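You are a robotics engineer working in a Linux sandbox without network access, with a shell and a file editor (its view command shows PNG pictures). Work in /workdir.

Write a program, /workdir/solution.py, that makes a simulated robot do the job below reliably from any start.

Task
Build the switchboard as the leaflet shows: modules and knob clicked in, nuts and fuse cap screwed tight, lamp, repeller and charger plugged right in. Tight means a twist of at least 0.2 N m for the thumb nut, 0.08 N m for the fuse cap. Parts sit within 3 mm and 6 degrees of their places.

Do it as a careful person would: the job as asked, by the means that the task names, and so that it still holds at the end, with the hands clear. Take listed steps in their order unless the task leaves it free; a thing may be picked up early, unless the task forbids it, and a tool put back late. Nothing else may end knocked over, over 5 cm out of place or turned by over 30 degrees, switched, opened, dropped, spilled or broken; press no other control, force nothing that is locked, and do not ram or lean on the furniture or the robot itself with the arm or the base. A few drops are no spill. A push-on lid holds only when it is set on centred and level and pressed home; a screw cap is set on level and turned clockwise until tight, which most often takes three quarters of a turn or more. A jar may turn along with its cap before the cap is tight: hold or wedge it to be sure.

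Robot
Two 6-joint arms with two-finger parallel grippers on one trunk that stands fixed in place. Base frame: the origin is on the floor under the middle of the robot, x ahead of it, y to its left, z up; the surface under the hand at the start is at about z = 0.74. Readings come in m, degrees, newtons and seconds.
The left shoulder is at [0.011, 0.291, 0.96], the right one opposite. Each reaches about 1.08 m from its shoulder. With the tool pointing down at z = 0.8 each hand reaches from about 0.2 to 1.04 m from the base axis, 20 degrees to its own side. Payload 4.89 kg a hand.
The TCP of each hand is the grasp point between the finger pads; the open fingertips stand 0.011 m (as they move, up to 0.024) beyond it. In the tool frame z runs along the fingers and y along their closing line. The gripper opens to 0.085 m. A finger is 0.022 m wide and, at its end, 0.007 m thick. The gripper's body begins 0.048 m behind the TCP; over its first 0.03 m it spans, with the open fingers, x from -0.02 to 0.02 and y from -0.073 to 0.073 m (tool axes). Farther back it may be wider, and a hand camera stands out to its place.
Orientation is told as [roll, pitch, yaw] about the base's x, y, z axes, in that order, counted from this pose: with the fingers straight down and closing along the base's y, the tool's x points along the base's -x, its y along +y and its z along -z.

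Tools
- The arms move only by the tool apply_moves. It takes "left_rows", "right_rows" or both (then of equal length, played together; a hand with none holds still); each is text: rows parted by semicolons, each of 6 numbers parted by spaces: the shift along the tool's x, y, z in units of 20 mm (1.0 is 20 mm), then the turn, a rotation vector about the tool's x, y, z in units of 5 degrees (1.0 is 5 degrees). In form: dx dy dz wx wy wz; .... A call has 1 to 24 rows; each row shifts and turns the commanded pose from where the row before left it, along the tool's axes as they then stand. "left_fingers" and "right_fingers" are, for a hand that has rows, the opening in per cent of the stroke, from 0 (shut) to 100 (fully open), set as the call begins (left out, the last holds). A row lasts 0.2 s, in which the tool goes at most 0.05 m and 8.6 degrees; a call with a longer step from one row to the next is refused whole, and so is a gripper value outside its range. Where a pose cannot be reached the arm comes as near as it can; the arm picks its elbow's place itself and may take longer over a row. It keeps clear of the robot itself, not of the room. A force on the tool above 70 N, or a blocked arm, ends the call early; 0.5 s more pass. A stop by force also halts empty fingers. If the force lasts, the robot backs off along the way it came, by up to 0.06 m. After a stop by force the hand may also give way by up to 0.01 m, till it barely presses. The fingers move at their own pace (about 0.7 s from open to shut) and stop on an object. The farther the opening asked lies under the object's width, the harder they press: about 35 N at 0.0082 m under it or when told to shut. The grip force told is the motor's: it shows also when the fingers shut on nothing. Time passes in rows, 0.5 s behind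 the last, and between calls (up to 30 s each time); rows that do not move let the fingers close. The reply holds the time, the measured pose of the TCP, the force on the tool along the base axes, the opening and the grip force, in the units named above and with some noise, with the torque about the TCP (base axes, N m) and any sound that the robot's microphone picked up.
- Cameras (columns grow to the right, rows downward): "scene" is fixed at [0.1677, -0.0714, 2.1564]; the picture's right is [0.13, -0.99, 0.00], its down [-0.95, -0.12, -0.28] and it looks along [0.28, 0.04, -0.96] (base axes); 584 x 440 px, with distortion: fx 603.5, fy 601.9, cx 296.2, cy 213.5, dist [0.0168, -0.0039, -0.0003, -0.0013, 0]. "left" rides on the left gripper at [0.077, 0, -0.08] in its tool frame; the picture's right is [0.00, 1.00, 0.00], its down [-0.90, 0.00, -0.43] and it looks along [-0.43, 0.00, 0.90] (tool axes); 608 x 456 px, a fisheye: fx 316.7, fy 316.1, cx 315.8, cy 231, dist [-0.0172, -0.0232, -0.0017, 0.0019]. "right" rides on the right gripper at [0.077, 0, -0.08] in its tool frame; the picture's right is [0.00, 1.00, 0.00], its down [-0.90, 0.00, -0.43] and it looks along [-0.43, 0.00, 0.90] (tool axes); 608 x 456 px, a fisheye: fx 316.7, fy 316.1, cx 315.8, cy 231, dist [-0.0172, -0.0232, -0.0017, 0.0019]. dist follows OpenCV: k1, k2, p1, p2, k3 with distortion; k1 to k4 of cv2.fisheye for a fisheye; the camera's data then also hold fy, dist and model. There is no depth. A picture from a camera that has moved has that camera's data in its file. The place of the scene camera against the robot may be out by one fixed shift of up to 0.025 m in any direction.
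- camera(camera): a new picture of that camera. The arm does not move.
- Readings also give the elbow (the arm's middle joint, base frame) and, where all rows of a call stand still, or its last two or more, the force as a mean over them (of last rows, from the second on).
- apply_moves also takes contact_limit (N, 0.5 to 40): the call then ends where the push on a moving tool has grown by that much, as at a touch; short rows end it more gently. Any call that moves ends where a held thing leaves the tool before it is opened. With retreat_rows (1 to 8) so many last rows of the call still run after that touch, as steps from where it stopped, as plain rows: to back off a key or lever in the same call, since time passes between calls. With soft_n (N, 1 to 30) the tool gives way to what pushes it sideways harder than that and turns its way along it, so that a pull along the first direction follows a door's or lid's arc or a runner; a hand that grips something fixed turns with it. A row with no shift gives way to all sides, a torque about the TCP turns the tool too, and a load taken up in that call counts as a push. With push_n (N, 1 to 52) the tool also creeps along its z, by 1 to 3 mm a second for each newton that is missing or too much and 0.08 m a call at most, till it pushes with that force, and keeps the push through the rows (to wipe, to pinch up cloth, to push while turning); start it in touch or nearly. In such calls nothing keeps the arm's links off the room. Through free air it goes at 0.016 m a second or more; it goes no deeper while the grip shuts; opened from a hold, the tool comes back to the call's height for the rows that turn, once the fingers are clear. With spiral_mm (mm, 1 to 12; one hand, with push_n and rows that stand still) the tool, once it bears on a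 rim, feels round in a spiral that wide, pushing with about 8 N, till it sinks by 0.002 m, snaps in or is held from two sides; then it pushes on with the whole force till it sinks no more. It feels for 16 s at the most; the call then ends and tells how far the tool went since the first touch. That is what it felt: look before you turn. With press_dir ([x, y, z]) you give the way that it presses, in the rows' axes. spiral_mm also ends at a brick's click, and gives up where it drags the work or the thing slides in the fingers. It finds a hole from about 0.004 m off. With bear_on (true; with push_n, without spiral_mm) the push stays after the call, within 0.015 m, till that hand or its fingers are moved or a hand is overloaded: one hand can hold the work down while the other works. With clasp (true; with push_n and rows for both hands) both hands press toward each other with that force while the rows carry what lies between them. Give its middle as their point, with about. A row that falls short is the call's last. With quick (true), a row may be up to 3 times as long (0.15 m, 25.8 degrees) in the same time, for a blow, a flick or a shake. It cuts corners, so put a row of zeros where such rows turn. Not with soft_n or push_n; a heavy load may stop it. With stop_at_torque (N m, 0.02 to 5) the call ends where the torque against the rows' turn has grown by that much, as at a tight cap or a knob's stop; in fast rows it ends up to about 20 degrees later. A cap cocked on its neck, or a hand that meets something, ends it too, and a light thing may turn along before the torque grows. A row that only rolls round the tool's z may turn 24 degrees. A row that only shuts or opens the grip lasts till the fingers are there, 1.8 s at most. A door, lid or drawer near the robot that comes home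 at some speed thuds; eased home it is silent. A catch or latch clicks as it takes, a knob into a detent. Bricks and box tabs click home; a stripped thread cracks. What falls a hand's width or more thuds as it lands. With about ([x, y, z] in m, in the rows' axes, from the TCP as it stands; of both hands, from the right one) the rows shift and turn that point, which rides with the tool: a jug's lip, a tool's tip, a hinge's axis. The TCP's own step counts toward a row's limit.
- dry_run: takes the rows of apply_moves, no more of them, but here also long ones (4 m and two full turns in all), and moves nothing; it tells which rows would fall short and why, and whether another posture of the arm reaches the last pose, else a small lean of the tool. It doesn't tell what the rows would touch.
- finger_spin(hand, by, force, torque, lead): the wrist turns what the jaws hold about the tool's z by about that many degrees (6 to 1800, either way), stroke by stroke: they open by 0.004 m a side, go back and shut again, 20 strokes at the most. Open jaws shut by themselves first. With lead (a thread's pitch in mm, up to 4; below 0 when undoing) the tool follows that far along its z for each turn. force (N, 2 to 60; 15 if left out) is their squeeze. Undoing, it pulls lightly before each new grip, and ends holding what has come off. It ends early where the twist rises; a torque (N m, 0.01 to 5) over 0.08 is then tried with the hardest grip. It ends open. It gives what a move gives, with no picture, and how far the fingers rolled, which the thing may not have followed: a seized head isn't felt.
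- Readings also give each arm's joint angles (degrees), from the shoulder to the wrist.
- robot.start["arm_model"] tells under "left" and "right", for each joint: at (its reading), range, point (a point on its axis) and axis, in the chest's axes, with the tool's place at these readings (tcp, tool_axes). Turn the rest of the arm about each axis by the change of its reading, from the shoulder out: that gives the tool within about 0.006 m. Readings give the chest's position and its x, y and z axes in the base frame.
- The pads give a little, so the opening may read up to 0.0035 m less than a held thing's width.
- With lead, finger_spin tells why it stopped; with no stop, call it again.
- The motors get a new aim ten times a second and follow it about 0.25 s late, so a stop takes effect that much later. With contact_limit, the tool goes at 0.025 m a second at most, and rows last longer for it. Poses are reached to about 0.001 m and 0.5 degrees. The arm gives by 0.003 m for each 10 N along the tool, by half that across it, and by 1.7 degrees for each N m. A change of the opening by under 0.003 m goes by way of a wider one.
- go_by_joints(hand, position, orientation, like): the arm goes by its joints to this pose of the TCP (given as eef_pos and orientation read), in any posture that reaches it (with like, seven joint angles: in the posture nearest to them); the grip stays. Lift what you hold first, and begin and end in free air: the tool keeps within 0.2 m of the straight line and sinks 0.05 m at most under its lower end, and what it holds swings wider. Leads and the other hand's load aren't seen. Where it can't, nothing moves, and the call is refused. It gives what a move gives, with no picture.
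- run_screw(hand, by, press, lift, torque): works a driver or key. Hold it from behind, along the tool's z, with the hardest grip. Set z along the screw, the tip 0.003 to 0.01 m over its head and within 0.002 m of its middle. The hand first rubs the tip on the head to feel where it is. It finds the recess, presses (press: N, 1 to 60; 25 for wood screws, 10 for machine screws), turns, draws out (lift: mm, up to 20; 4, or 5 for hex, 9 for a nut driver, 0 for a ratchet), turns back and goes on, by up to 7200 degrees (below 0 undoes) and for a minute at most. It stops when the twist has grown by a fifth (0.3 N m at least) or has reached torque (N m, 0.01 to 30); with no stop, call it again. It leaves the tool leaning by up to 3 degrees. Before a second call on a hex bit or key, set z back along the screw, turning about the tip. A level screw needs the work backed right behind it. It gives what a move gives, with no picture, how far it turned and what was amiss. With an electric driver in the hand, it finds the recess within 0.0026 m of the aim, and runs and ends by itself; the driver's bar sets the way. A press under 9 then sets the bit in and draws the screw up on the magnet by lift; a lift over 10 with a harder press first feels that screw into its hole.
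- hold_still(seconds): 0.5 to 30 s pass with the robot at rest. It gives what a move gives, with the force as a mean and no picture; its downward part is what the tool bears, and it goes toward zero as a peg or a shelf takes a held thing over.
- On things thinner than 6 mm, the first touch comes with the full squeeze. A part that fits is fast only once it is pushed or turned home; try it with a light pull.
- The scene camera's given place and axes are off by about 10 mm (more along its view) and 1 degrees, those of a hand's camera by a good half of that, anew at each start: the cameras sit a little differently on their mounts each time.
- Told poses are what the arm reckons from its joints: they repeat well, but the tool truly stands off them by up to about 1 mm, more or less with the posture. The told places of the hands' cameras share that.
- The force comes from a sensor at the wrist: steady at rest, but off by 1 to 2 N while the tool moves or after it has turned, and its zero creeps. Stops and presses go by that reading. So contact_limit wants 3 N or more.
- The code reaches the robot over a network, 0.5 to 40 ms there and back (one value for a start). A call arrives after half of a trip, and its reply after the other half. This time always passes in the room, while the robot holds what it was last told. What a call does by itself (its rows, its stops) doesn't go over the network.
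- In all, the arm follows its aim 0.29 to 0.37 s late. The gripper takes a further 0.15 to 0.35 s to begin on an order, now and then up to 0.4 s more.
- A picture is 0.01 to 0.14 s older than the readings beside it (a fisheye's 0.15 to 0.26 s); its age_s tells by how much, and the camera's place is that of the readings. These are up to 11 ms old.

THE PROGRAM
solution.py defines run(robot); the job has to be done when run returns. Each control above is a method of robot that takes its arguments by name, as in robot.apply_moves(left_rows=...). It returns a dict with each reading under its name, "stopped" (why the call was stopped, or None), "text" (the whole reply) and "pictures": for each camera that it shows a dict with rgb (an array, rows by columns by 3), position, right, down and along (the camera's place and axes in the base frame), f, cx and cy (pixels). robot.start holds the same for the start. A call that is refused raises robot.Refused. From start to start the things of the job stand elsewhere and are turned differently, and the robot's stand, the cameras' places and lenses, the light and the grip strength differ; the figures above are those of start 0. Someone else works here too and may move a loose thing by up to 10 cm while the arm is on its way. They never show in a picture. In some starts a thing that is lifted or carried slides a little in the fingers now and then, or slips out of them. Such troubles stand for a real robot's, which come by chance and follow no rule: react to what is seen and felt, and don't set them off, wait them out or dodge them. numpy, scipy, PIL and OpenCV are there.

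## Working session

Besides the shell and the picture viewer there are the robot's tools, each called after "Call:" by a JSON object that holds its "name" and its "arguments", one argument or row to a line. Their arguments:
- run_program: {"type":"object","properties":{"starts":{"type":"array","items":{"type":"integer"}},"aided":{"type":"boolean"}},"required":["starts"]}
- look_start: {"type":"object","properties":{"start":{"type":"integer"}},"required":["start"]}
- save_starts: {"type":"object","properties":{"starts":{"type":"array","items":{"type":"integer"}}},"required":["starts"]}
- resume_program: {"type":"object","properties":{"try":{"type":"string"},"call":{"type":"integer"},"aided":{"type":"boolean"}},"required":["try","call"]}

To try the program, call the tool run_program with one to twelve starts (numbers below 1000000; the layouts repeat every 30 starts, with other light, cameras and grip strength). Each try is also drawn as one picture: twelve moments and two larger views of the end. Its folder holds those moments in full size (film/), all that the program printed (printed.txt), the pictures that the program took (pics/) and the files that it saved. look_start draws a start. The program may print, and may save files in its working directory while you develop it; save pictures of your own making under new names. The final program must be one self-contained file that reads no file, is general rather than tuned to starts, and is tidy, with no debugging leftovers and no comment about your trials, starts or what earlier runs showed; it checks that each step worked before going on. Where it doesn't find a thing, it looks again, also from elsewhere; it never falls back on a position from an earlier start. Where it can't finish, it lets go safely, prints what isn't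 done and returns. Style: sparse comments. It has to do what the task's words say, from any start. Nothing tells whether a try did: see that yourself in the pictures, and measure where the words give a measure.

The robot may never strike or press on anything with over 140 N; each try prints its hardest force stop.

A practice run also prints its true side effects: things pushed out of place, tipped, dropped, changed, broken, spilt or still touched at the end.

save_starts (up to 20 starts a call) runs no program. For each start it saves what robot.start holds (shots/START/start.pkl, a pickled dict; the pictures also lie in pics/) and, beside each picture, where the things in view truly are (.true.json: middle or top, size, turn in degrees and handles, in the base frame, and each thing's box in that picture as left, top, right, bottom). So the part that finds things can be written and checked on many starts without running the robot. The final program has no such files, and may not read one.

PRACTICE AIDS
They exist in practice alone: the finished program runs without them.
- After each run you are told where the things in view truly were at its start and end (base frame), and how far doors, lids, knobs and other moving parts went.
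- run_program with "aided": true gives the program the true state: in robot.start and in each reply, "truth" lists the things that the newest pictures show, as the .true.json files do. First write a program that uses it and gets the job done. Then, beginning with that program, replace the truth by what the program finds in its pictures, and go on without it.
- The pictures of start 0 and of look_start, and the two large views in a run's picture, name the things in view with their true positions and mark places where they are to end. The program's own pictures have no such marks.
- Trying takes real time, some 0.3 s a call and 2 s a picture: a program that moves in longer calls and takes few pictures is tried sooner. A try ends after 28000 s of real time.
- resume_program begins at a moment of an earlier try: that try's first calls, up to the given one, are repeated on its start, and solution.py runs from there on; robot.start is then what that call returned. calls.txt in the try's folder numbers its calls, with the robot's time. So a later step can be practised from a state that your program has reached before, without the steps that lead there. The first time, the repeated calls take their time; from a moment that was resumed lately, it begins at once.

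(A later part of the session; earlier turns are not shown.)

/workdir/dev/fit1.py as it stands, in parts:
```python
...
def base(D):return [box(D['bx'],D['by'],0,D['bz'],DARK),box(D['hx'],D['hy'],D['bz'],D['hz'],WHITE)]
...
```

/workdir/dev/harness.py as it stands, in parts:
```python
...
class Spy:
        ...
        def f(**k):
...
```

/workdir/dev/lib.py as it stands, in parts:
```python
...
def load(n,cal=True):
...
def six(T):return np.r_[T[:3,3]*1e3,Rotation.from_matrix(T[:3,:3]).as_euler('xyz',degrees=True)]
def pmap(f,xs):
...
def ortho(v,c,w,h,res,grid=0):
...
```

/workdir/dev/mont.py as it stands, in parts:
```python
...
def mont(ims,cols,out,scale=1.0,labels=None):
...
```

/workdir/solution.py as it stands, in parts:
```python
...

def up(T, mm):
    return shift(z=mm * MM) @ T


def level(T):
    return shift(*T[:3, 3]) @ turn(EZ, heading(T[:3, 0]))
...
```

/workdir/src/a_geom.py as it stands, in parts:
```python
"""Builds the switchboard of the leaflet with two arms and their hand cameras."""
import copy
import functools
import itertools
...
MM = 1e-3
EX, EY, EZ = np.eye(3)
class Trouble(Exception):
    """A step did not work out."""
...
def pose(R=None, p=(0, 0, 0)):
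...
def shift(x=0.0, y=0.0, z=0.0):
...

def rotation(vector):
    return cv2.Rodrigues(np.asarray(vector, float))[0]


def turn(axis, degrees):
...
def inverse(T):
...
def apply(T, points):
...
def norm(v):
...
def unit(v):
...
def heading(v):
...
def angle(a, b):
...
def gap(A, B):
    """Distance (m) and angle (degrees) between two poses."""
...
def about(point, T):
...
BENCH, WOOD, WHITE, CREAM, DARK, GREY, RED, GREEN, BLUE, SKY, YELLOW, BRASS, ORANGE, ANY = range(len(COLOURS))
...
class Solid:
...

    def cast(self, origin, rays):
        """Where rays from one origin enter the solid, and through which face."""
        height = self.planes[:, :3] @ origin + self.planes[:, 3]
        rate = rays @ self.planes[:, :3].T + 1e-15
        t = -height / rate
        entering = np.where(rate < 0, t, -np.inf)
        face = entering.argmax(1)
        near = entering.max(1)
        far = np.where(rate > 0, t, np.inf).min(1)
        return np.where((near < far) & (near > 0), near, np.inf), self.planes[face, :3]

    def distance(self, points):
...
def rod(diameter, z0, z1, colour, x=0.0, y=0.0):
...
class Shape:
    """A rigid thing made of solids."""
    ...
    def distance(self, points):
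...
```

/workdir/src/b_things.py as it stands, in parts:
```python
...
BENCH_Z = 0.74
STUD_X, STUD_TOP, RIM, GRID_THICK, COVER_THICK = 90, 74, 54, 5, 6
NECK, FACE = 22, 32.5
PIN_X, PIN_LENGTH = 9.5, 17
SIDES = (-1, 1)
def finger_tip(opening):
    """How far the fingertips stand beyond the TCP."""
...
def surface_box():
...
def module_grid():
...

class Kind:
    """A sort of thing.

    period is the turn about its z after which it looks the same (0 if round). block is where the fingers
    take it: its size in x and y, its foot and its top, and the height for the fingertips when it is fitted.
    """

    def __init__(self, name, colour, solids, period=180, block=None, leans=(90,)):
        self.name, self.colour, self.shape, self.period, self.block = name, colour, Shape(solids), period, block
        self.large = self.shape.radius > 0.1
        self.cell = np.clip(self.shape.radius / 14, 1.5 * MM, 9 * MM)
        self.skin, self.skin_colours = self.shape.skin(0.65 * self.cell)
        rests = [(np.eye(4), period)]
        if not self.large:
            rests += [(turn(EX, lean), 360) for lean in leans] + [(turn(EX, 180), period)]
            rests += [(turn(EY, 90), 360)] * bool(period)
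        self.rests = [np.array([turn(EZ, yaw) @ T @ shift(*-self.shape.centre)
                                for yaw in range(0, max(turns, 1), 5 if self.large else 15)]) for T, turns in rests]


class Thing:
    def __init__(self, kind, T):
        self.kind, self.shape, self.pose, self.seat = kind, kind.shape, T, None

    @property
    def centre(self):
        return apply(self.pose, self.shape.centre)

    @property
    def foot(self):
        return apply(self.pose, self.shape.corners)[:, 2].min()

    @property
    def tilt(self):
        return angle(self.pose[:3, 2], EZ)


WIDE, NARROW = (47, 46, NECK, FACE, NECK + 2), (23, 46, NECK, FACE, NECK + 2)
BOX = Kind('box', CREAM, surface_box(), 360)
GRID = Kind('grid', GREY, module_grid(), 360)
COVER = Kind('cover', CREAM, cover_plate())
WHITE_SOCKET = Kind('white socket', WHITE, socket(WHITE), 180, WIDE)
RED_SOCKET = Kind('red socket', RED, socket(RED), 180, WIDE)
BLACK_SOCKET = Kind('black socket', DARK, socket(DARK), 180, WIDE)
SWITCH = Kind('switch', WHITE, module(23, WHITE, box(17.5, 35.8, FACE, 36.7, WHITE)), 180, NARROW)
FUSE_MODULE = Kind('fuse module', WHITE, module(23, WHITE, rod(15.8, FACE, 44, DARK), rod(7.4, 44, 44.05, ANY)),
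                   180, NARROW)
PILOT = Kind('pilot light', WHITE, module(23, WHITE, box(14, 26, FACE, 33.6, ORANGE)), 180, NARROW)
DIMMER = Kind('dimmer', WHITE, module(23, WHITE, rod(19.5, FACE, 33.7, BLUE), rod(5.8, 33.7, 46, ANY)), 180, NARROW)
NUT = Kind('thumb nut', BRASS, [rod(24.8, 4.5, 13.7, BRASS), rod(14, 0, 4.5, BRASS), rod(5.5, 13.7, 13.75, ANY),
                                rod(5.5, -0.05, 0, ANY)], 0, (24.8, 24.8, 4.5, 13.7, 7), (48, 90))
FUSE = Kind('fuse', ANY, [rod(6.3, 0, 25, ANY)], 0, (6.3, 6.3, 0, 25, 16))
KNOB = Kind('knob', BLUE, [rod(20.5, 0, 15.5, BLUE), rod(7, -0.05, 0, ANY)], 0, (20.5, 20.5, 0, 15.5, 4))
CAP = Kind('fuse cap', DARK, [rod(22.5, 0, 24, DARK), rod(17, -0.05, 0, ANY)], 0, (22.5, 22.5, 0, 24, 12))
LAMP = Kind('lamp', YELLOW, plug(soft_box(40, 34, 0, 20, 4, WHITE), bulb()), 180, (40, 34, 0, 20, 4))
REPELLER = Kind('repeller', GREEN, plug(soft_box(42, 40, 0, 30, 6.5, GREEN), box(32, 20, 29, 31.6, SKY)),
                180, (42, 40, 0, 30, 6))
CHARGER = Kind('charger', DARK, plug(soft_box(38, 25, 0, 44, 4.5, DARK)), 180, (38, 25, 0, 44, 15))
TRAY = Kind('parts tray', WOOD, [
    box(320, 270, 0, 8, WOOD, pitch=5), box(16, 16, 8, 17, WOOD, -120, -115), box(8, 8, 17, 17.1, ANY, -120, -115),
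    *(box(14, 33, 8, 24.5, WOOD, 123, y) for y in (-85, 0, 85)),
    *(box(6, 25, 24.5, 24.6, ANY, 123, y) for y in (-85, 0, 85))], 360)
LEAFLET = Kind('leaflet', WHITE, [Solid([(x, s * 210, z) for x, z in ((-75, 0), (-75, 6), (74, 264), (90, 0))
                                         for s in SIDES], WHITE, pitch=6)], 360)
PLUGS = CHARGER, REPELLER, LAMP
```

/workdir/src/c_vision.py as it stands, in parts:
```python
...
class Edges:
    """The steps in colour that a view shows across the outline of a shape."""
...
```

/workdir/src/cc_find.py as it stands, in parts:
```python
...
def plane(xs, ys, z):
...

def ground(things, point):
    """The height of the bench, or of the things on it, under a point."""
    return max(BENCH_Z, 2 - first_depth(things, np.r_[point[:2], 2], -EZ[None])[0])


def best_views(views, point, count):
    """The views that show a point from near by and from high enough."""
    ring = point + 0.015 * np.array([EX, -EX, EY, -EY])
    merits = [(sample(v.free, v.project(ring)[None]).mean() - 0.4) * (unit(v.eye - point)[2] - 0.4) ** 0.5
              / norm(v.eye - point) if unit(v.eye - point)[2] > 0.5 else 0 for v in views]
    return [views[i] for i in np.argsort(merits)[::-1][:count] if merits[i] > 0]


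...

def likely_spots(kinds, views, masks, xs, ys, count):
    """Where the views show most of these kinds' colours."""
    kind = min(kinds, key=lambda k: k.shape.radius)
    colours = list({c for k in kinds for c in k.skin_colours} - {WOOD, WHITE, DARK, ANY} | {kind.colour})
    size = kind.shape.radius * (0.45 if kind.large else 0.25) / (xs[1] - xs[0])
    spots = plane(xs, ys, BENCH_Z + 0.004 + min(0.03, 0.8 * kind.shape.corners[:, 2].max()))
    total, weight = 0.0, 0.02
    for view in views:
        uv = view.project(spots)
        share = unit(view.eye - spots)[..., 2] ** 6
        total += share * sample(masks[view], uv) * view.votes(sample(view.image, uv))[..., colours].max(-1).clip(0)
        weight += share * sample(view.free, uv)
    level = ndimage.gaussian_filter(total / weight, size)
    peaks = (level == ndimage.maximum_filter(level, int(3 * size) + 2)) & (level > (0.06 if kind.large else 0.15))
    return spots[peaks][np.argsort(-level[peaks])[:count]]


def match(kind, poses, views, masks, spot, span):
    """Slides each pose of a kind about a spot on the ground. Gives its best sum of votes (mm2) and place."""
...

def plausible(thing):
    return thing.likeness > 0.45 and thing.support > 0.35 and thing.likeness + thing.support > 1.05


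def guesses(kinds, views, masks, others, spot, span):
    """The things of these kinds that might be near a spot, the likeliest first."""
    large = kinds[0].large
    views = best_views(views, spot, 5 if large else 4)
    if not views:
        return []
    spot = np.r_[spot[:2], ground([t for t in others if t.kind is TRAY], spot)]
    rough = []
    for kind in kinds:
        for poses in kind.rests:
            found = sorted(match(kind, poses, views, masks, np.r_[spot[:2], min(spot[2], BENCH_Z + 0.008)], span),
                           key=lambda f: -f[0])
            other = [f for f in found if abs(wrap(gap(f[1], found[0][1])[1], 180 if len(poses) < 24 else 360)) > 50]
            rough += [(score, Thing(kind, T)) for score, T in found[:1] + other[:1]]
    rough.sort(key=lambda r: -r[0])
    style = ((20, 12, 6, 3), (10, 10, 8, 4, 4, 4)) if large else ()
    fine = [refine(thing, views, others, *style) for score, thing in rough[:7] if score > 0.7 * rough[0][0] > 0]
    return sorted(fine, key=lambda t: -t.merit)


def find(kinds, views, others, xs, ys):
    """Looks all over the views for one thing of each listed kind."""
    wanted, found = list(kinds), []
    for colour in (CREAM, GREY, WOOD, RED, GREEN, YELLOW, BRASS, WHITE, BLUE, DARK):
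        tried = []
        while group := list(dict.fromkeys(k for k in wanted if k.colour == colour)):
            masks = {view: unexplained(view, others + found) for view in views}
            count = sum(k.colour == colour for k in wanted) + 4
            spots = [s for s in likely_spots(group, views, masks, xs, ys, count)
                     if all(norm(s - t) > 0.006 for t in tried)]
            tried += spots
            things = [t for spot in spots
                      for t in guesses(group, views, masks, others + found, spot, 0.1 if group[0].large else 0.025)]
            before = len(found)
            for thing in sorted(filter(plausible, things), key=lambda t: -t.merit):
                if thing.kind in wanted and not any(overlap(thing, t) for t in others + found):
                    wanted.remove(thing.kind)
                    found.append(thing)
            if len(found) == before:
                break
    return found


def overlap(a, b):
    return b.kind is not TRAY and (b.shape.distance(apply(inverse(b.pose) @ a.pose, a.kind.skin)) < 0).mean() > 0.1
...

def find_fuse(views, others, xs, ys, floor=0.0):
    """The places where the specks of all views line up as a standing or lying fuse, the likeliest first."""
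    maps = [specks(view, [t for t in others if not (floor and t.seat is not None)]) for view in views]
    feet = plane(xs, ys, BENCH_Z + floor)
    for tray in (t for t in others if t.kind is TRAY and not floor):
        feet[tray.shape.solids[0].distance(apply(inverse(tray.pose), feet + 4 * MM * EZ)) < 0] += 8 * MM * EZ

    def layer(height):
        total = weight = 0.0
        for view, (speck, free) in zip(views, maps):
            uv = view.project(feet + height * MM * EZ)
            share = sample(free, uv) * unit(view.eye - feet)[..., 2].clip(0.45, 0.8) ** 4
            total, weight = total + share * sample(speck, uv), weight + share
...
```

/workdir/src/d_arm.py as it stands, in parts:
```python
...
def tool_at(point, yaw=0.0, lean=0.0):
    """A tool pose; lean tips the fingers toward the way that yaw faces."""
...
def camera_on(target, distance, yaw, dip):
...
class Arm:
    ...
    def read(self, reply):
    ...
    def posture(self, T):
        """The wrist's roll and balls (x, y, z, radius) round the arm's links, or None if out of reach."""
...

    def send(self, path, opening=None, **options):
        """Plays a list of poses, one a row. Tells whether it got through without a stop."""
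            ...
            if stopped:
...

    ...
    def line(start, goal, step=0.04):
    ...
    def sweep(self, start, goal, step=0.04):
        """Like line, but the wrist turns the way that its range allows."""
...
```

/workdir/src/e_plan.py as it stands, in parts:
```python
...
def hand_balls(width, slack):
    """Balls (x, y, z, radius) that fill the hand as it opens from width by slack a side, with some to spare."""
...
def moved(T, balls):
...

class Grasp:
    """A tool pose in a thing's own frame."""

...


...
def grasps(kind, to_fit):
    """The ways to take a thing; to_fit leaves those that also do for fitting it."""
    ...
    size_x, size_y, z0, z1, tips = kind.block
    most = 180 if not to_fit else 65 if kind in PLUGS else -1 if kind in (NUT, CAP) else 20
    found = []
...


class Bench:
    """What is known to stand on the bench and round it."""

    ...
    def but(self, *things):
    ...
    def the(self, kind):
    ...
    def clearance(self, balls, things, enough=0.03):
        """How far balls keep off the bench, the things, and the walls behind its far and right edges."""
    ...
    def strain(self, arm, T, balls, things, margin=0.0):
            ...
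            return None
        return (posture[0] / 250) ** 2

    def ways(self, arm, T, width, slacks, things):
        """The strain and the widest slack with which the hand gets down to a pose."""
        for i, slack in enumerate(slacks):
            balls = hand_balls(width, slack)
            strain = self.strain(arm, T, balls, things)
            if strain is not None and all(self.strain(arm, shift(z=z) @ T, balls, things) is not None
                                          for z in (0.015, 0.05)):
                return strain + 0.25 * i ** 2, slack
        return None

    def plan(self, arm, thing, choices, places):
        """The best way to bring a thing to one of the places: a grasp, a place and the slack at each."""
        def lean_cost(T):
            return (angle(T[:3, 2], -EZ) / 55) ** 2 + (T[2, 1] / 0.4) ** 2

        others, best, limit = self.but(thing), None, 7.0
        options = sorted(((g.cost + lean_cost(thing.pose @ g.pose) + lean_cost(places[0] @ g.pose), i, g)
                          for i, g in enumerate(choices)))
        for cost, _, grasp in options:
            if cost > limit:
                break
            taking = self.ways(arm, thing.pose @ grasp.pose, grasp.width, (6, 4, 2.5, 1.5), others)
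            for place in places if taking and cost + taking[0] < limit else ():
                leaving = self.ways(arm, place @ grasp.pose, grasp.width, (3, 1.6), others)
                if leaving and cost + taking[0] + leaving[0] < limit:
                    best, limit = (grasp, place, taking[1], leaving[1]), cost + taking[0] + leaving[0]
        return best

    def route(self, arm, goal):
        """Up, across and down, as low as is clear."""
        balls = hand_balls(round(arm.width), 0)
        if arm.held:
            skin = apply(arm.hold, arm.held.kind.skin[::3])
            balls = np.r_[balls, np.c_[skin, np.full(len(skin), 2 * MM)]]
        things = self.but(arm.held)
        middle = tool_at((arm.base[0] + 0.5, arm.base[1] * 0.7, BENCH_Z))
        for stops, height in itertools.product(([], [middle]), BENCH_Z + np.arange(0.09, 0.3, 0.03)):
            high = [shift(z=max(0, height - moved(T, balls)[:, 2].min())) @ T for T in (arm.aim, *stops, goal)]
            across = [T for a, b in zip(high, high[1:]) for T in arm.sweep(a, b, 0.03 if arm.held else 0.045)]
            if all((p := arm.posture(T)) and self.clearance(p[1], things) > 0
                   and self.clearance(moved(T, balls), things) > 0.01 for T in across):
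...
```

View /workdir/view/a.png

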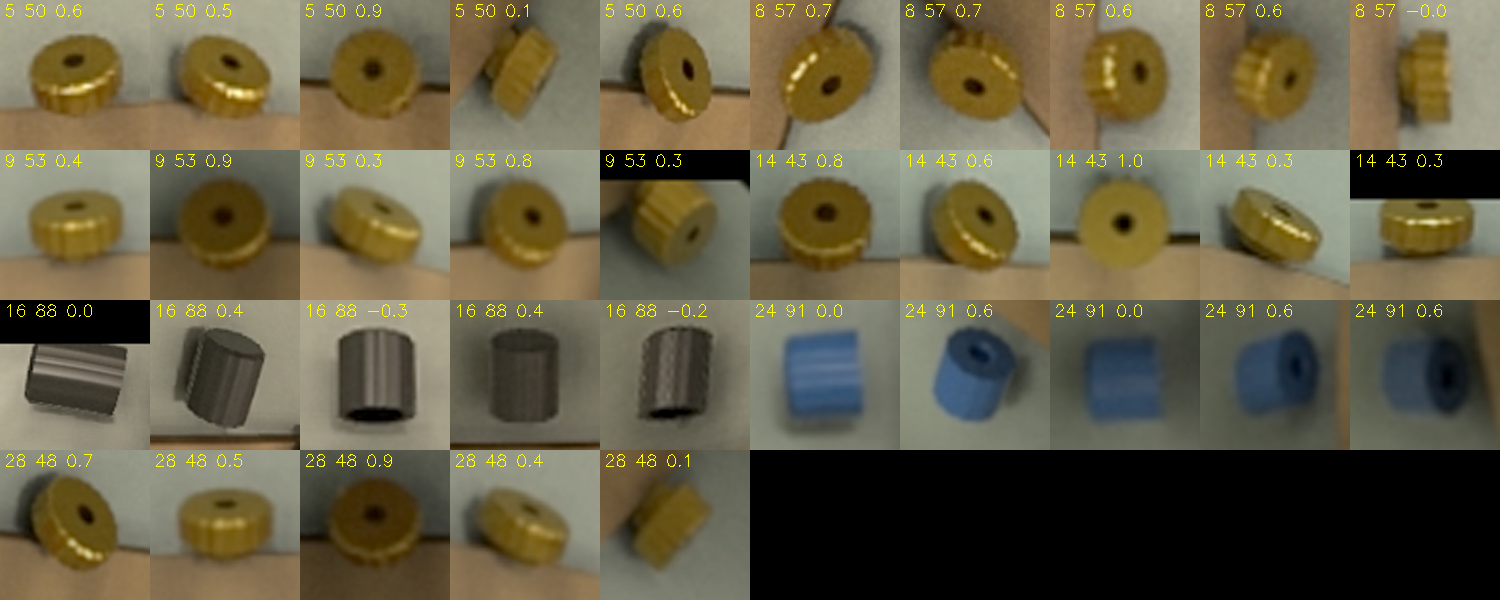

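```bash
cd /workdir && python - <<'E'
s=open('src/b_things.py').read()
a=s.index('class Kind:');b=s.index("WIDE, NARROW =")
s=s[:a]+'''class Kind:
    """A sort of thing.

    period is the turn about its z after which it is the same (0 if round), and twin a turn after which it
    only looks much the same. block is where the fingers take it: its size in x and y, its foot and its top,
    and the height for the fingertips when it is fitted.
    """

    def __init__(self, name, colour, solids, period=180, block=None, twin=None, leans=(90,)):
        self.name, self.colour, self.shape = name, colour, Shape(solids)
        self.period, self.block, self.twin = period, block, twin
        self.large = self.shape.radius > 0.1
        self.cell = np.clip(self.shape.radius / 14, 1.5 * MM, 9 * MM)
        self.skin, self.skin_colours = self.shape.skin(0.65 * self.cell)
        rests = [(np.eye(4), period)]
        if not self.large:
            rests += [(turn(EX, lean), 360) for lean in leans] + [(turn(EX, 180), period)]
            rests += [(turn(EY, 90), 360)] * bool(period)
        self.rests = [np.array([turn(EZ, yaw) @ T @ shift(*-self.shape.centre)
                                for yaw in range(0, max(turns, 1), 5 if self.large else 15)]) for T, turns in rests]

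    def alike(self, T):
        return [T @ turn(EZ, yaw) for yaw in range(0, 360, self.period or 30)]


class Thing:
    """seat is its pose on the box once it is fitted."""

    def __init__(self, kind, T):
        self.kind, self.shape, self.pose, self.seat = kind, kind.shape, T, None

    @property
    def centre(self):
        return apply(self.pose, self.shape.centre)

    @property
    def foot(self):
        return apply(self.pose, self.shape.corners)[:, 2].min()

    @property
    def tilt(self):
        return angle(self.pose[:3, 2], EZ)

    def square_up(self):
        """Takes out a slight tilt, and the turn of a round thing about its axis."""
        R = self.pose[:3, :3]
        if self.kind is FUSE and R[2, 2] < -0.3:
            R = R * (-1, 1, -1)
        plumb = max(np.r_[R.T, -R.T], key=lambda axis: axis[2])
        if angle(plumb, EZ) < (0.7 if self.kind.large else 5):
            R = rotation(np.cross(plumb, EZ)) @ R
        if not self.kind.period:
            y = unit(np.cross(R[:, 2], EX if abs(R[2, 2]) > 0.999 else EZ))
            R = np.array([np.cross(y, R[:, 2]), y, R[:, 2]]).T
        self.pose = pose(R, self.centre) @ shift(*-self.shape.centre)


def overturned(z):
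    return about(z * MM * EZ, turn(EY, 180))


'''+s[b:]
s=s.replace("surface_box(), 360)","surface_box(), 360, twin=turn(EZ, 180))").replace("module_grid(), 360)","module_grid(), 360, twin=turn(EZ, 180))")
s=s.replace('''rod(5.5, -0.05, 0, ANY)], 0, (24.8, 24.8, 4.5, 13.7, 7), (48, 90))''','''rod(5.5, -0.05, 0, ANY)], 0, (25, 25, 4.5, 13.7, 7), overturned(9.1), (48, 90))''')
s=s.replace("(20.5, 20.5, 0, 15.5, 4))","(20.5, 20.5, 0, 15.5, 4),\n            overturned(7.75))").replace("(22.5, 22.5, 0, 24, 12))","(22.5, 22.5, 0, 24, 12),\n           overturned(12))")
s+='''
# The leaflet's steps: the part, its seat on the box, how far above that it first touches, and what it sits on.
Step = collections.namedtuple('Step', 'kind x y z entry host')
MODULE_Z = RIM + GRID_THICK - NECK
STEPS = [
    Step(GRID, 0, 0, RIM, STUD_TOP - RIM, BOX),
    *(Step(kind, x, y, MODULE_Z, NECK, GRID) for kind, x, y in (
        (WHITE_SOCKET, -48, 33), (RED_SOCKET, 48, 33), (BLACK_SOCKET, 48, -33),
        (SWITCH, -12, 33), (SWITCH, 12, 33), (SWITCH, 12, -33),
        (FUSE_MODULE, -60, -33), (PILOT, -36, -33), (DIMMER, -12, -33))),
    Step(COVER, 0, 0, RIM + GRID_THICK, STUD_TOP - RIM - GRID_THICK, BOX),
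    *(Step(NUT, s * STUD_X, 0, RIM + GRID_THICK + COVER_THICK, 9, BOX) for s in SIDES),
    Step(FUSE, -60, -33, MODULE_Z + 33, 11, FUSE_MODULE),
    Step(KNOB, -12, -33, MODULE_Z + 34, 12, DIMMER),
    Step(CAP, -60, -33, MODULE_Z + 38, 20, FUSE_MODULE),
    *(Step(kind, x, y, MODULE_Z + FACE, PIN_LENGTH, host) for kind, x, y, host in (
        (CHARGER, 48, -33, BLACK_SOCKET), (REPELLER, 48, 33, RED_SOCKET), (LAMP, -48, 33, WHITE_SOCKET))),
]
'''
open('src/b_things.py','w').write(s)
s=open('src/a_geom.py').read()
s=s.replace("import copy\n","import collections\nimport copy\n")
s=s.replace('''    def cast(self, origin, rays):
        """The depth,''','''    def near(self, point, radius):
        """The same shape with only the edges that lie round a point."""
        part = copy.copy(self)
        keep = norm(self.edges[:, :3] - point) < radius
        part.edges, part.owner = self.edges[keep], self.owner[keep]
        return part

    def cast(self, origin, rays):
        """The depth,''')
open('src/a_geom.py','w').write(s)

s=open('src/cc_find.py').read()
s=s.replace('''def plausible(thing):
    return thing.likeness > 0.45 and thing.support > 0.35 and thing.likeness + thing.support > 1.05
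''','''def plausible(thing):
    return min(thing.likeness, thing.support) > 0.35 and thing.likeness + thing.support > 1.05


def tell_from_twin(thing, views, others):
    """Turns a thing round if the edges of its few telling marks speak for that."""
    def evidence(T):
        found = [e for view in views if (e := Edges(view, thing.shape, T, 3, others)).count]
        return sum(e.length @ ((e.strength * np.exp(-0.25 * e.offset ** 2)).max(1) - 0.3) for e in found)

    if thing.kind.twin is not None:
        thing.pose = max(thing.pose, thing.pose @ thing.kind.twin, key=evidence)
''')
s=s.replace("def likely_spots(kinds, views, masks, xs, ys, count):","def likely_spots(kinds, views, masks, xs, ys, floor, count):")
s=s.replace("BENCH_Z + 0.004 + min(0.03,","BENCH_Z + floor + 0.004 + min(0.03,")
s=s.replace("def guesses(kinds, views, masks, others, spot, span):","def guesses(kinds, views, masks, others, spot, span, floor):")
s=s.replace('''    spot = np.r_[spot[:2], ground([t for t in others if t.kind is TRAY], spot)]
''','''    spot = on_ground(others, spot, floor)
''')
s=s.replace('''match(kind, poses, views, masks, np.r_[spot[:2], min(spot[2], BENCH_Z + 0.008)], span),
                           key=lambda f: -f[0])''','''match(kind, poses, views, masks, spot, span), key=lambda f: -f[0])''')
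a=s.index("def ground(");b=s.index("def best_views")
s=s[:a]+'''def beyond_tray(things, points):
    """How far points lie outside the tray's outline; below 0 inside it."""
    return min(((np.abs(apply(inverse(t.pose), points)) - t.shape.solids[0].high)[..., :2].max(-1)
                for t in things if t.kind is TRAY), default=np.ones(np.shape(points)[:-1]))


def on_ground(things, points, floor=0.0):
    """Points set down on the bench or the tray, or on a floor so high above the bench."""
    points = np.array(points)
    points[..., 2] = BENCH_Z + np.maximum(floor, TRAY_THICK * MM * (beyond_tray(things, points) < 0))
    return points


'''+s[b:]
s=s.replace("def find(kinds, views, others, xs, ys):","def find(kinds, views, others, low, high, floor=0.0):")
s=s.replace('''    wanted, found = list(kinds), []
''','''    def lines(pitch):
        return [np.arange(a, b, pitch) for a, b in zip(low, high)]

    wanted, found = list(kinds), []
''')
s=s.replace('''            spots = [s for s in likely_spots(group, views, masks, xs, ys, count)
''','''            pitch, span = (0.008, 0.1) if group[0].large else (0.004, 0.025)
            spots = [s for s in likely_spots(group, views, masks, *lines(pitch), floor, count)
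''')
s=s.replace('''            things = [t for spot in spots
                      for t in guesses(group, views, masks, others + found, spot, 0.1 if group[0].large else 0.025)]
''','''            things = [t for spot in spots for t in guesses(group, views, masks, others + found, spot, span, floor)]
''')
s=s.replace('''            if len(found) == before:
                break
    return found
''','''            if len(found) == before:
                break
    if FUSE in wanted:
        found += find_fuse(views, others + found, *lines(0.0015), floor)[:1]
    return found
''')
s=s.replace("def find_fuse(views, others, xs, ys, floor=0.0):","def find_fuse(views, others, xs, ys, floor):")
s=s.replace('''    feet = plane(xs, ys, BENCH_Z + floor)
    for tray in (t for t in others if t.kind is TRAY and not floor):
        feet[tray.shape.solids[0].distance(apply(inverse(tray.pose), feet + 4 * MM * EZ)) < 0] += 8 * MM * EZ
''','''    feet = on_ground(others, plane(xs, ys, 0), floor)
''')
open('src/cc_find.py','w').write(s)
s=open('src/b_things.py').read()
s=s.replace("STUD_X, STUD_TOP, RIM, GRID_THICK, COVER_THICK = 90, 74, 54, 5, 6","STUD_X, STUD_TOP, RIM = 90, 74, 54\nGRID_THICK, COVER_THICK, TRAY_THICK = 5, 6, 8")
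open('src/b_things.py','w').write(s)

s=open('src/e_plan.py').read()
s=s.replace("most = 180 if not to_fit else 65 if kind in PLUGS else","most = 180 if not to_fit else 65 if kind in (FUSE, *PLUGS) else")
a=s.index("    def ways(");
s=s[:a]+'''    def ways(self, arm, T, width, slacks, things):
        """The strain and the widest slack with which the hand gets down to a pose."""
        best = None
        for i, slack in reversed(list(enumerate(slacks))):
            balls = hand_balls(width, slack)
            strain = self.strain(arm, T, balls, things)
            if strain is None or any(self.strain(arm, up(T, z), balls, things) is None for z in (15, 40)):
                break
            best = strain + 0.25 * i ** 2, slack
        return best

    def best_place(self, arm, grasp, places, things):
        """The cost, the place and the slack with which a grasped thing is best let go."""
        tools = [place @ grasp.pose for place in places]
        options = sorted((lean_cost(T) + roll_cost(posture), i) for i, T in enumerate(tools)
                         if T[2, 2] < 0 and (posture := arm.posture(T)))
        best = (np.inf, None, None)
        for cost, i in options:
            if cost + 0.01 < best[0] and (way := self.ways(arm, tools[i], grasp.width, (3, 1.6), things)):
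                best = min(best, (lean_cost(tools[i]) + way[0], places[i], way[1]), key=lambda b: b[0])
        return best

    def plans(self, arm, thing, starts, places, to_fit):
        """For each pose that a thing may start from, the best way to one of the places, or None."""
        others, choices = self.but(thing), grasps(thing.kind, to_fit)
        leaving = functools.cache(lambda grasp: self.best_place(arm, grasp, places, others))
        poses = np.array([g.pose for g in choices])
        least = [g.cost for g in choices] + lean_cost(np.array(places)[:, None] @ poses).min(0)
        for start in starts:
            best, costs = Plan(6.0, *[None] * 4), least + lean_cost(start @ poses)
            for i in np.argsort(costs):
                grasp, T = choices[i], start @ poses[i]
                if costs[i] + 0.05 < best.cost and (way := self.ways(arm, T, grasp.width, (6, 4, 2.5, 1.5), others)):
                    cost, place, slack = leaving(grasp)
                    cost += grasp.cost + lean_cost(T) + way[0]
                    if cost < best.cost:
                        best = Plan(cost, grasp, way[1], place, slack)
            yield best if best.grasp else None

    def plan(self, arm, thing, places, to_fit):
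        return next(self.plans(arm, thing, [thing.pose], places, to_fit)) if places else None

    def stops(self, arm, thing, rests):
        """Poses in which a thing can be set down on the freest flat spot before an arm."""
        others = self.but(thing)
        handy = np.array([arm.base[0] + 0.55, 0.8 * arm.base[1], BENCH_Z])
        spots = on_ground(others, handy + plane(*[np.arange(-0.22, 0.23, 0.01)] * 2, 0).reshape(-1, 3))
        room = np.minimum(np.abs(beyond_tray(others, spots)) * 2, (spots[:, 1] - self.low[1]) / 2.5)
        for other in others:
            local = apply(inverse(other.pose), spots + 0.01 * EZ)
            for solid in other.shape.solids[other.kind is TRAY:]:
                room = np.minimum(room, solid.distance(local) * (0.6 if other.kind in (BOX, LEAFLET) else 1))
        spot = spots[(room.clip(0, 0.08) - 0.08 * norm(spots - handy)).argmax()]
        poses = [turn(EZ, yaw) @ rest @ shift(*-thing.shape.centre) for rest in rests for yaw in range(0, 360, 30)]
        return [shift(*spot - EZ * Thing(thing.kind, T).foot) @ T for T in poses]

    def detour(self, arm, thing, places):
        """A way to set a thing down so that it is easier to bring to one of the places."""
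        lying = self.stops(arm, thing, [turn(axis, s * 90) for axis in (EY, EX)[:1 + bool(thing.kind.period)] for s in SIDES])
        if thing.kind in (FUSE, *PLUGS):
            costs = np.array([p.cost if p else np.inf for p in self.plans(arm, thing, lying, places, True)])
            good = [T for T, cost in zip(lying, costs) if cost < costs.min() + 0.6]
        else:
            good = self.stops(arm, thing, [np.eye(4)])
        return self.plan(arm, thing, good, False) or self.plan(arm, thing, lying, False)

    def route(self, arm, goal):
        """Up, across and down, as low as is clear."""
        balls = hand_balls(round(arm.width), 0)
        if arm.held:
            skin = apply(arm.hold, arm.held.kind.skin[::3])
            balls = np.r_[balls, np.c_[skin, np.full(len(skin), 2 * MM)]]
        things = self.but(arm.held)
        middle = tool_at((arm.base[0] + 0.5, arm.base[1] * 0.7, BENCH_Z))
        for stops, height in itertools.product(([], [middle]), BENCH_Z + np.arange(0.09, 0.3, 0.03)):
            high = [arm.drawn_in(shift(z=max(0, height - moved(T, balls)[:, 2].min())) @ T)
                    for T in (arm.aim, *stops, goal)]
            across = [arm.drawn_in(T) for a, b in zip(high, high[1:]) for T in arm.sweep(a, b, 0.03 if arm.held else 0.04)]
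            if all((p := arm.posture(T)) and self.clearance(p[1], things) > 0
                   and self.clearance(moved(T, balls), things) > 0.01 for T in across):
                return arm.line(arm.aim, high[0], 0.025) + across + arm.line(high[-1], goal, 0.025)
        raise Trouble('no clear way for the arm')
'''
s=s.replace("        return (posture[0] / 250) ** 2\n","        return roll_cost(posture)\n")
s=s.replace('''class Grasp:''','''def lean_cost(T):
    return (np.degrees(np.arccos(np.clip(-T[..., 2, 2], -1, 1))) / 55) ** 2 + (T[..., 2, 1] / 0.4) ** 2


def roll_cost(posture):
    return (posture[0] / 250) ** 2


Plan = collections.namedtuple('Plan', 'cost grasp slack place leaving_slack')


class Grasp:''')
open('src/e_plan.py','w').write(s)
s=open('src/a_geom.py').read()
s=s.replace('''def rotation(vector):''','''def up(T, mm):
    return shift(z=mm * MM) @ T


def rotation(vector):''')
open('src/a_geom.py','w').write(s)
s=open('src/d_arm.py').read()
s=s.replace('''    def send(self''','''    def drawn_in(self, T):
        """A pose, brought a little nearer if it is just out of reach."""
        inward = unit((self.base - T[:3, 3] + self.hand * T[:3, 2]) * (1, 1, 0))
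        return next((near for mm in range(0, 60, 2) if self.posture(near := shift(*mm * MM * inward) @ T)), T)

    def send(self''')
open('src/d_arm.py','w').write(s)
E
cat > src/f_job.py <<'E'


# ---------------------------------------------------------------- the job

def seat_of(step):
    return shift(step.x * MM, step.y * MM, step.z * MM)


class Job:
    def __init__(self, robot):
        self.robot, self.bench = robot, Bench()
        self.left, self.right = Arm(robot, 'left'), Arm(robot, 'right')

    def viewpoint(self, arm, point, yaws, distance):
        balls = hand_balls(round(arm.width), 0)
        for extra, yaw, dip in itertools.product((0, 0.02, 0.05, 0.09), yaws, (60, 48, 75, 38)):
            T = camera_on(point, distance + extra, yaw, dip)
            if (moved(T, balls)[:, 2].min() > BENCH_Z + 0.085
                    and self.bench.strain(arm, T, balls, self.bench.things, 0.012) is not None):
                return T, yaw
        raise Trouble('no place to look from')

    def viewpoints(self, arm, point, distance):
        ahead = heading(point - arm.base)
        first, yaw = self.viewpoint(arm, point, ahead + np.array([45, 0, 90, -30, -60]), distance)
        second, _ = self.viewpoint(arm, point, yaw + np.array([-90, -70, -120, 90, -45, 45]), distance)
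        return first, second
E
cat > dev/dry.py <<'E'
"""offline feasibility of the plans on the found layouts"""
from lib import *
def world(n):
    st=pickle.load(open(f'/workdir/shots/{n}/start.pkl','rb'))
    class Rb:start=st
    j=Job(Rb);b=j.bench;b.things=found(n);tr=load_survey(n)['truth'];o=room(tr)
    c=np.array([q for q in tr if q['name']=='cartridge fuse'][0]['centre']);b.things.append(Thing(FUSE,shift(*c-[0,0,.0125])))
    b.low[1]=-.575+o[1];b.high[0]=1.025+o[0]
    for t in b.things:t.square_up()
    return j
def one(n):
    j=world(n);b=j.bench;msg=[];T0=time.time()
    def go(A,T,tag):
        try:
            r=[A.aim]+b.route(A,T)
            if max(gap(p,q)[0] for p,q in zip(r,r[1:]))>.0499:msg.append('LONGROW')
        except Trouble:msg.append(f'ROUTE {tag}')
        A.aim=T
    for s in STEPS:
        k=s.kind;A=j.left if k.large else j.right;t=next(t for t in b.things if t.kind is k and t.seat is None);places=k.alike(b.the(BOX).pose@seat_of(s));t0=time.time()
        for leg in range(3):
            A.width=60
            try:
                for T in j.viewpoints(A,t.centre,.24 if k.large else .19):go(A,T,k.name+' view')
            except Trouble:msg.append(f'VIEW {k.name}')
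            p=b.plan(A,t,places,True);last=bool(p)
            if not p:p=None if k.large else b.detour(A,t,places)
            if not p:msg.append(f'FAIL {k.name} leg{leg} {six(t.pose).round()}');break
            if not last or p.cost>1.5:msg.append(f"{k.name}{'' if last else '*'} {p.cost:.1f} L{p.grasp.lean}")
            A.width=p.grasp.width+2*p.slack;T=t.pose@p.grasp.pose;go(A,up(T,35),k.name+' pick');A.held,A.hold,A.width=t,inverse(p.grasp.pose),p.grasp.width
            go(A,up(p.place@p.grasp.pose,s.entry+7),k.name+' carry');A.held=None;t.pose=p.place;t.square_up()
            if last:break
        else:msg.append(f'LOOP {k.name}')
        t.pose=places[0];t.seat=seat_of(s)
        if time.time()-t0>15:msg.append('(%.0fs)'%(time.time()-t0))
    print(n,'%.0fs'%(time.time()-T0),'; '.join(msg))
if __name__=='__main__':pmap(one,[int(a) for a in sys.argv[1:]] or range(30))
E
timeout 560 python dev/dry.py
```

```text
1 17s switch* 0.5 L90; switch* 1.9 L50; FAIL charger leg0 [ 752. -572.  748.   90.   -0.   96.]
2 8s FAIL charger leg0 [ 766. -420.  755.   92.  -14.   96.]
0 28s switch* 0.9 L-10; charger 2.7 L60; repeller* 1.0 L100; repeller 2.3 L40; lamp 3.0 L-60
3 11s charger* 2.3 L130; charger 2.2 L50
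4 16s switch* 0.7 L110; switch* 2.5 L-70; charger* 1.0 L100; charger 2.2 L40
5 10s thumb nut* 0.7 L-20; charger* 1.0 L-100; charger 2.1 L-40
6 5s charger 1.7 L-30
7 11s FAIL charger leg0 [ 900. -318.  759.   89.    5.   -3.]
9 15s thumb nut* 0.8 L-30; charger* 1.0 L100; charger 2.1 L50
8 32s thumb nut* 0.9 L30; charger 1.7 L-30; lamp* 0.5 L90; lamp 2.6 L30; (28s)
12 14s knob* 0.9 L30; FAIL charger leg0 [ 797. -473.  758.   90.   -0.  171.]; repeller 2.5 L-60
11 23s charger* 1.2 L-100; charger 2.2 L-50
14 11s switch* 1.0 L30
13 13s switch 1.7 L0; charger 2.5 L-50
16 6s FAIL grid leg0 [440. 311. 755.  -9.   2.  99.]; fuse cap* 0.4 L-90; fuse cap* 1.7 L-50; charger 2.3 L50
15 11s switch* 1.1 L-30; knob* 0.9 L30; charger 1.6 L-30
17 13s switch* 0.5 L10; charger* 1.1 L110; charger 2.2 L50
19 15s switch* 1.0 L20; FAIL charger leg0 [ 804. -434.  750.   90.    0.  100.]
18 30s switch* 0.5 L10; FAIL charger leg0 [ 813. -415.  754.   92.   15.  -60.]; FAIL lamp leg0 [ 809. -144.  764.  106.  -18.  159.]; (17s)
20 10s switch* 1.0 L-20; charger* 3.7 L-110; charger 2.1 L-50
21 13s switch* 0.5 L10; FAIL charger leg0 [ 745. -444.  758.   90.    0.  100.]
24 18s switch* 0.5 L10; knob* 2.4 L50; charger 2.3 L-50; repeller* 0.7 L80; repeller 2.2 L50
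25 5s charger 2.7 L-50
22 37s switch* 0.9 L10; knob* 0.9 L30; charger* 1.2 L100; charger 2.3 L50; repeller* 0.8 L80; repeller 2.6 L30; (21s)
27 5s switch* 0.9 L10; charger 2.2 L-50
28 14s switch* 0.6 L90; switch* 2.0 L50; thumb nut* 0.7 L-30; charger* 1.0 L100; charger 2.3 L40
29 17s switch* 0.5 L90; switch* 1.9 L50; switch* 1.0 L20; charger* 1.2 L110; charger 2.2 L50
```

```bash
cd /workdir && cat > dev/t6.py <<'E'
from dry import *
ims=[];lab=[]
for n,k in[(1,CHARGER),(2,CHARGER),(7,CHARGER),(12,CHARGER),(18,CHARGER),(19,CHARGER),(21,CHARGER),(18,LAMP),(16,GRID),(0,SWITCH)]:
    j=world(n);b=j.bench;t=b.the(k);V,A,tr=load(n);arm=j.left if k.large else j.right
    if k is SWITCH:t=min([t for t in b.things if t.kind is k],key=lambda t:t.centre[1])
    v=best_views([v for v in V if v.tag in('rsurvey','lsurvey')],t.centre,1)[0]
    ims.append(ortho(v,t.centre,360,360,.0008));lab.append(f'{n} {k.name}')
    why=collections.Counter()
    for g in grasps(k,False):
        T=t.pose@g.pose
        if lean_cost(T)>2:continue
        p=arm.posture(T)
        if not p:why['reach']+=1;continue
        if abs(p[0])>162:why['roll']+=1;continue
        if b.clearance(p[1],b.but(t))<=0:why['arm']+=1;continue
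        B=moved(T,hand_balls(g.width,1.5))
        if b.clearance(B,[])<=0:why['bench' if (B[:,2]-B[:,3]).min()<BENCH_Z else 'wall']+=1;continue
        why[','.join(o.kind.name for o in b.but(t) if b.clearance(B,[o])<=0) or 'ok']+=1
    print(n,k.name,six(t.pose).round(),b.low[1].round(3),b.high[0].round(3),dict(why))
mont(ims,5,'view/a.png',1,lab)
E
python dev/t6.py; timeout 200 python dev/dry.py 10 23 26 2>&1 | tail -20
```

```text
1 charger [ 752. -572.  748.   90.   -0.   96.] -0.675 1.025 {'roll': 10, 'arm': 224, 'reach': 64}
2 charger [ 766. -420.  755.   92.  -14.   96.] -0.575 1.025 {'roll': 50, 'arm': 168, 'reach': 60}
7 charger [ 900. -318.  759.   89.    5.   -3.] -0.58 1.104 {'reach': 38, 'parts tray,repeller': 19, 'parts tray': 117, 'arm': 120, 'parts tray,lamp': 3, 'bench': 1}
12 charger [ 797. -473.  758.   90.   -0.  171.] -0.675 1.025 {'arm': 120, 'parts tray': 128, 'parts tray,repeller': 18, 'parts tray,leaflet,repeller': 2, 'bench': 10, 'reach': 20}
18 charger [ 813. -415.  754.   92.   15.  -60.] -0.575 1.025 {'reach': 70, 'bench': 10, 'arm': 198}
19 charger [ 804. -434.  750.   90.    0.  100.] -0.575 1.075 {'roll': 40, 'arm': 178, 'reach': 80}
21 charger [ 745. -444.  758.   90.    0.  100.] -0.625 1.025 {'roll': 34, 'arm': 46, 'parts tray': 158, 'reach': 60}
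18 lamp [ 809. -144.  764.  106.  -18.  159.] -0.575 1.025 {'reach': 164, 'bench': 62, 'leaflet,repeller': 22, 'leaflet': 135, 'parts tray,leaflet,repeller': 7}
16 grid [440. 311. 755.  -9.   2.  99.] -0.675 1.025 {'reach': 6}
0 switch [ 637. -456.  741.    0.    0.  165.] -0.575 1.025 {'roll': 76, 'arm': 312, 'ok': 132, 'black socket': 33, 'bench': 30, 'parts tray,black socket': 10, 'parts tray,dimmer,black socket,charger': 5}
```

View /workdir/view/a.png

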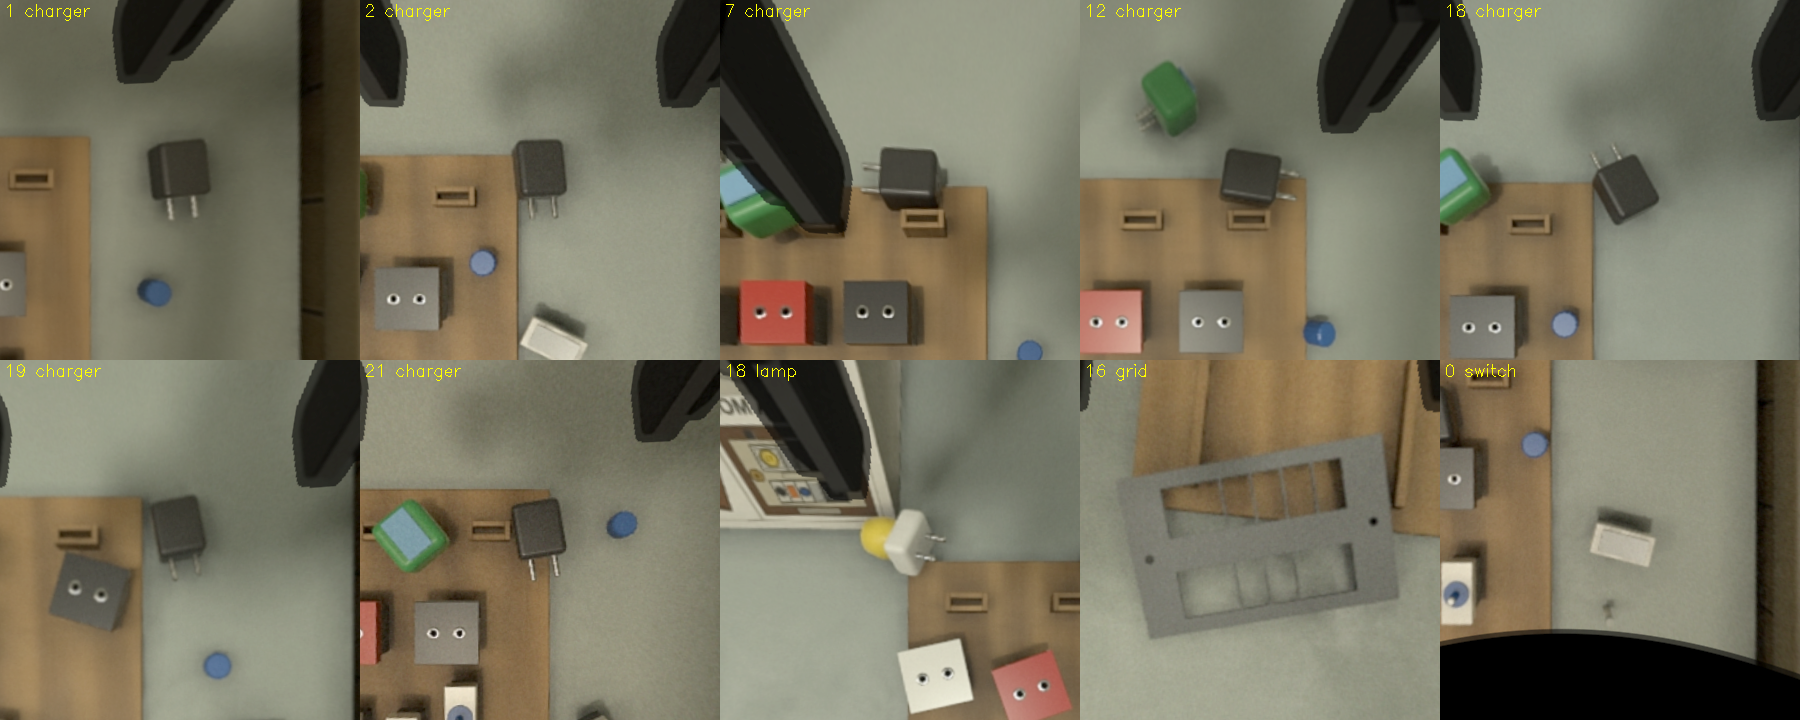

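```bash
cd /workdir && python - <<'E'
s=open('src/e_plan.py').read()
a=s.index('class Grasp:');b=s.index('class Bench:')
s=s[:a]+'''class Grasp:
    """A tool pose in a thing's own frame, with the fingertips depth mm beyond the origin of T."""

    def __init__(self, T, depth, width, cost):
        self.width, self.cost = width, cost
        self.pose = T @ shift(z=(depth - finger_tip(width)) * MM)


@functools.cache
def grasps(kind, to_fit):
    """The ways to take a thing; to_fit leaves those that also do for fitting it."""
    if kind is GRID:
        return [Grasp(tool_at((x * MM, y * MM, 0), yaw + half), 1, width, cost) for half in (0, 180)
                for x, y, yaw, width, cost in ((0, 27, 90, 50, 0.0), (39, 0, 0, 27, 0.3), (48, 0, 0, 27, 0.4))]
    if kind is COVER:
        return [Grasp(tool_at(12.5 * MM * EZ, yaw), 0, 8, 0) for yaw in (0, 180)]
    size_x, size_y, z0, z1, tips = kind.block
    found = [Grasp(tool_at(tips * MM * EZ, yaw), 0, size_x if yaw % 180 else size_y, 0)
             for yaw in range(0, 360, 90 if kind.period else 15)]
    if to_fit and kind in (NUT, CAP):
        return found
    most = 180 if not to_fit else 60 if kind in (FUSE, *PLUGS) else 20
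    middle = shift(z=(z0 + z1) / 2 * MM)
    for yaw in range(0, 360, 90 if kind.period else 30):
        length, width = (size_y, size_x) if yaw % 180 else (size_x, size_y)
        found += pinches(middle @ turn(EZ, yaw), length * bool(kind.period), width, z1 - z0,
                         most if kind.period or yaw % 180 == 0 else 20, to_fit)
    if not to_fit and kind in (KNOB, CAP, *PLUGS):
        length = round(np.ptp(kind.shape.corners[:, 2]) / MM)
        for side in SIDES:
            found += pinches(shift(*kind.shape.centre) @ turn(EX, 90 * side), 6, length, 6, 180, False, 0.8)
    return found


def pinches(middle, length, width, height, most, to_fit, cost=0.0):
    """Leaning grasps on two faces of this length and height. Those that sway only do for shifting a thing."""
    face = plane(np.linspace(-length, length, 9) / 2, np.linspace(-height, height, 9) / 2, 0).reshape(-1, 3)[:, [0, 2, 1]]
    offsets = (0, length / 4, -length / 4) if length > 30 and not to_fit else (0,)
    rises = (0, 8) if height > 20 else (0,)
    for lean, offset, rise in itertools.product(range(-most, min(most + 1, 180), 10), offsets, rises):
        on_pad = apply(inverse(tool_at((offset, 0, rise), 0, lean)), face)
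        T = middle @ tool_at((offset * MM, 0, rise * MM), 0, lean)
        for depth in (10, 7, 4, 1.5, -1, -5)[:6 - to_fit]:
            share = np.mean((np.abs(on_pad[:, 0]) < 11) & (on_pad[:, 2] < depth))
            if share > 0.13:
                total = cost + 0.3 / share + (abs(offset) + rise) / 20
                yield Grasp(T, depth, width, total)
                for sway in (-14, -7, 7, 14) if not (to_fit or offset or rise) and 1 < depth < 10 else ():
                    yield Grasp(T @ turn(EX, sway), depth, width + 2, total + 0.3 + abs(sway) / 20)


'''+s[b:]
open('src/e_plan.py','w').write(s)
E
sed -i 's/L{p.grasp.lean}/L{angle(p.grasp.pose[:3,2],-EZ):.0f} w{p.grasp.width}/' dev/dry.py
cat > dev/t7.py <<'E'
from dry import *
for n in(0,16,10,23,26):
    j=world(n)
    for a in(j.left,j.right):print(n,a.base,a.offsets*1e3,np.array([a.upper,a.fore,a.wrist,a.hand])*1e3,j.robot.start[a.name+'_joint angles'],j.robot.start[a.name+'_eef_pos'],j.robot.start[a.name+'_orientation'])
E
timeout 100 python dev/t7.py
```

```text
0 [0.06 0.42 0.96] [  -6.99   -7.03 -133.99] [424.98 392.01 100.02 242.04] [20.7, 27.1, 0.0, 75.7, 102.9, 90.0, 20.6] [0.6448, 0.0554, 1.0096] [0.0, -0.1, -0.1]
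0 [ 0.06 -0.42  0.96] [  6.97   7.04 133.71] [425.03 392.03 100.   242.05] [-14.2, -13.7, 0.0, 111.0, 97.4, 90.2, -14.3] [0.4693, -0.386, 1.0813] [-0.2, 0.0, 0.1]
16 [0.06 0.42 0.96] [  -7.02   -7.02 -133.96] [425.02 392.07 100.02 242.02] [25.0, 17.6, 0.0, 83.9, 101.5, 90.0, 25.0] [0.5588, 0.0399, 1.0449] [0.0, 0.0, 0.0]
16 [ 0.06 -0.42  0.96] [  6.96   7.01 134.18] [425.   391.99 100.01 242.06] [-23.9, -4.7, 0.0, 109.5, 104.9, 89.9, -23.8] [0.521, -0.4767, 1.041] [0.1, -0.1, 0.0]
10 [0.06 0.42 0.96] [  -6.99   -6.97 -134.  ] [425.   391.99  99.98 242.05] [18.4, 12.9, 0.0, 98.7, 111.5, 90.0, 18.4] [0.5478, 0.1164, 0.9879] [0.0, 0.1, 0.0]
10 [ 0.06 -0.42  0.96] [  6.98   6.97 133.55] [425.03 392.04  99.98 242.06] [-13.7, -14.1, 0.0, 110.5, 96.6, 90.3, -13.8] [0.4673, -0.3819, 1.086] [-0.3, -0.1, 0.1]
23 [0.06 0.42 0.96] [  -7.     -7.03 -134.04] [425.02 392.03  99.98 242.04] [22.5, 14.3, 0.0, 85.0, 99.4, 90.0, 22.5] [0.5558, 0.0696, 1.0662] [0.0, 0.0, 0.0]
23 [ 0.06 -0.42  0.96] [  6.98   7.03 134.  ] [425.   391.96 100.01 242.05] [-11.3, -18.5, 0.0, 117.5, 99.0, 90.0, -11.3] [0.4317, -0.3578, 1.0597] [0.0, 0.0, -0.1]
26 [0.06 0.42 0.96] [  -7.     -6.98 -134.04] [424.98 391.97  99.97 242.07] [32.7, 26.1, 0.0, 69.8, 95.9, 90.0, 32.7] [0.5575, -0.0581, 1.0594] [0.0, 0.0, 0.1]
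26 [ 0.06 -0.42  0.96] [  6.99   7.   133.95] [425.   392.02  99.97 242.08] [-20.5, -12.9, 0.0, 114.7, 101.8, 90.0, -20.6] [0.4712, -0.4308, 1.0517] [0.0, 0.0, 0.0]
```

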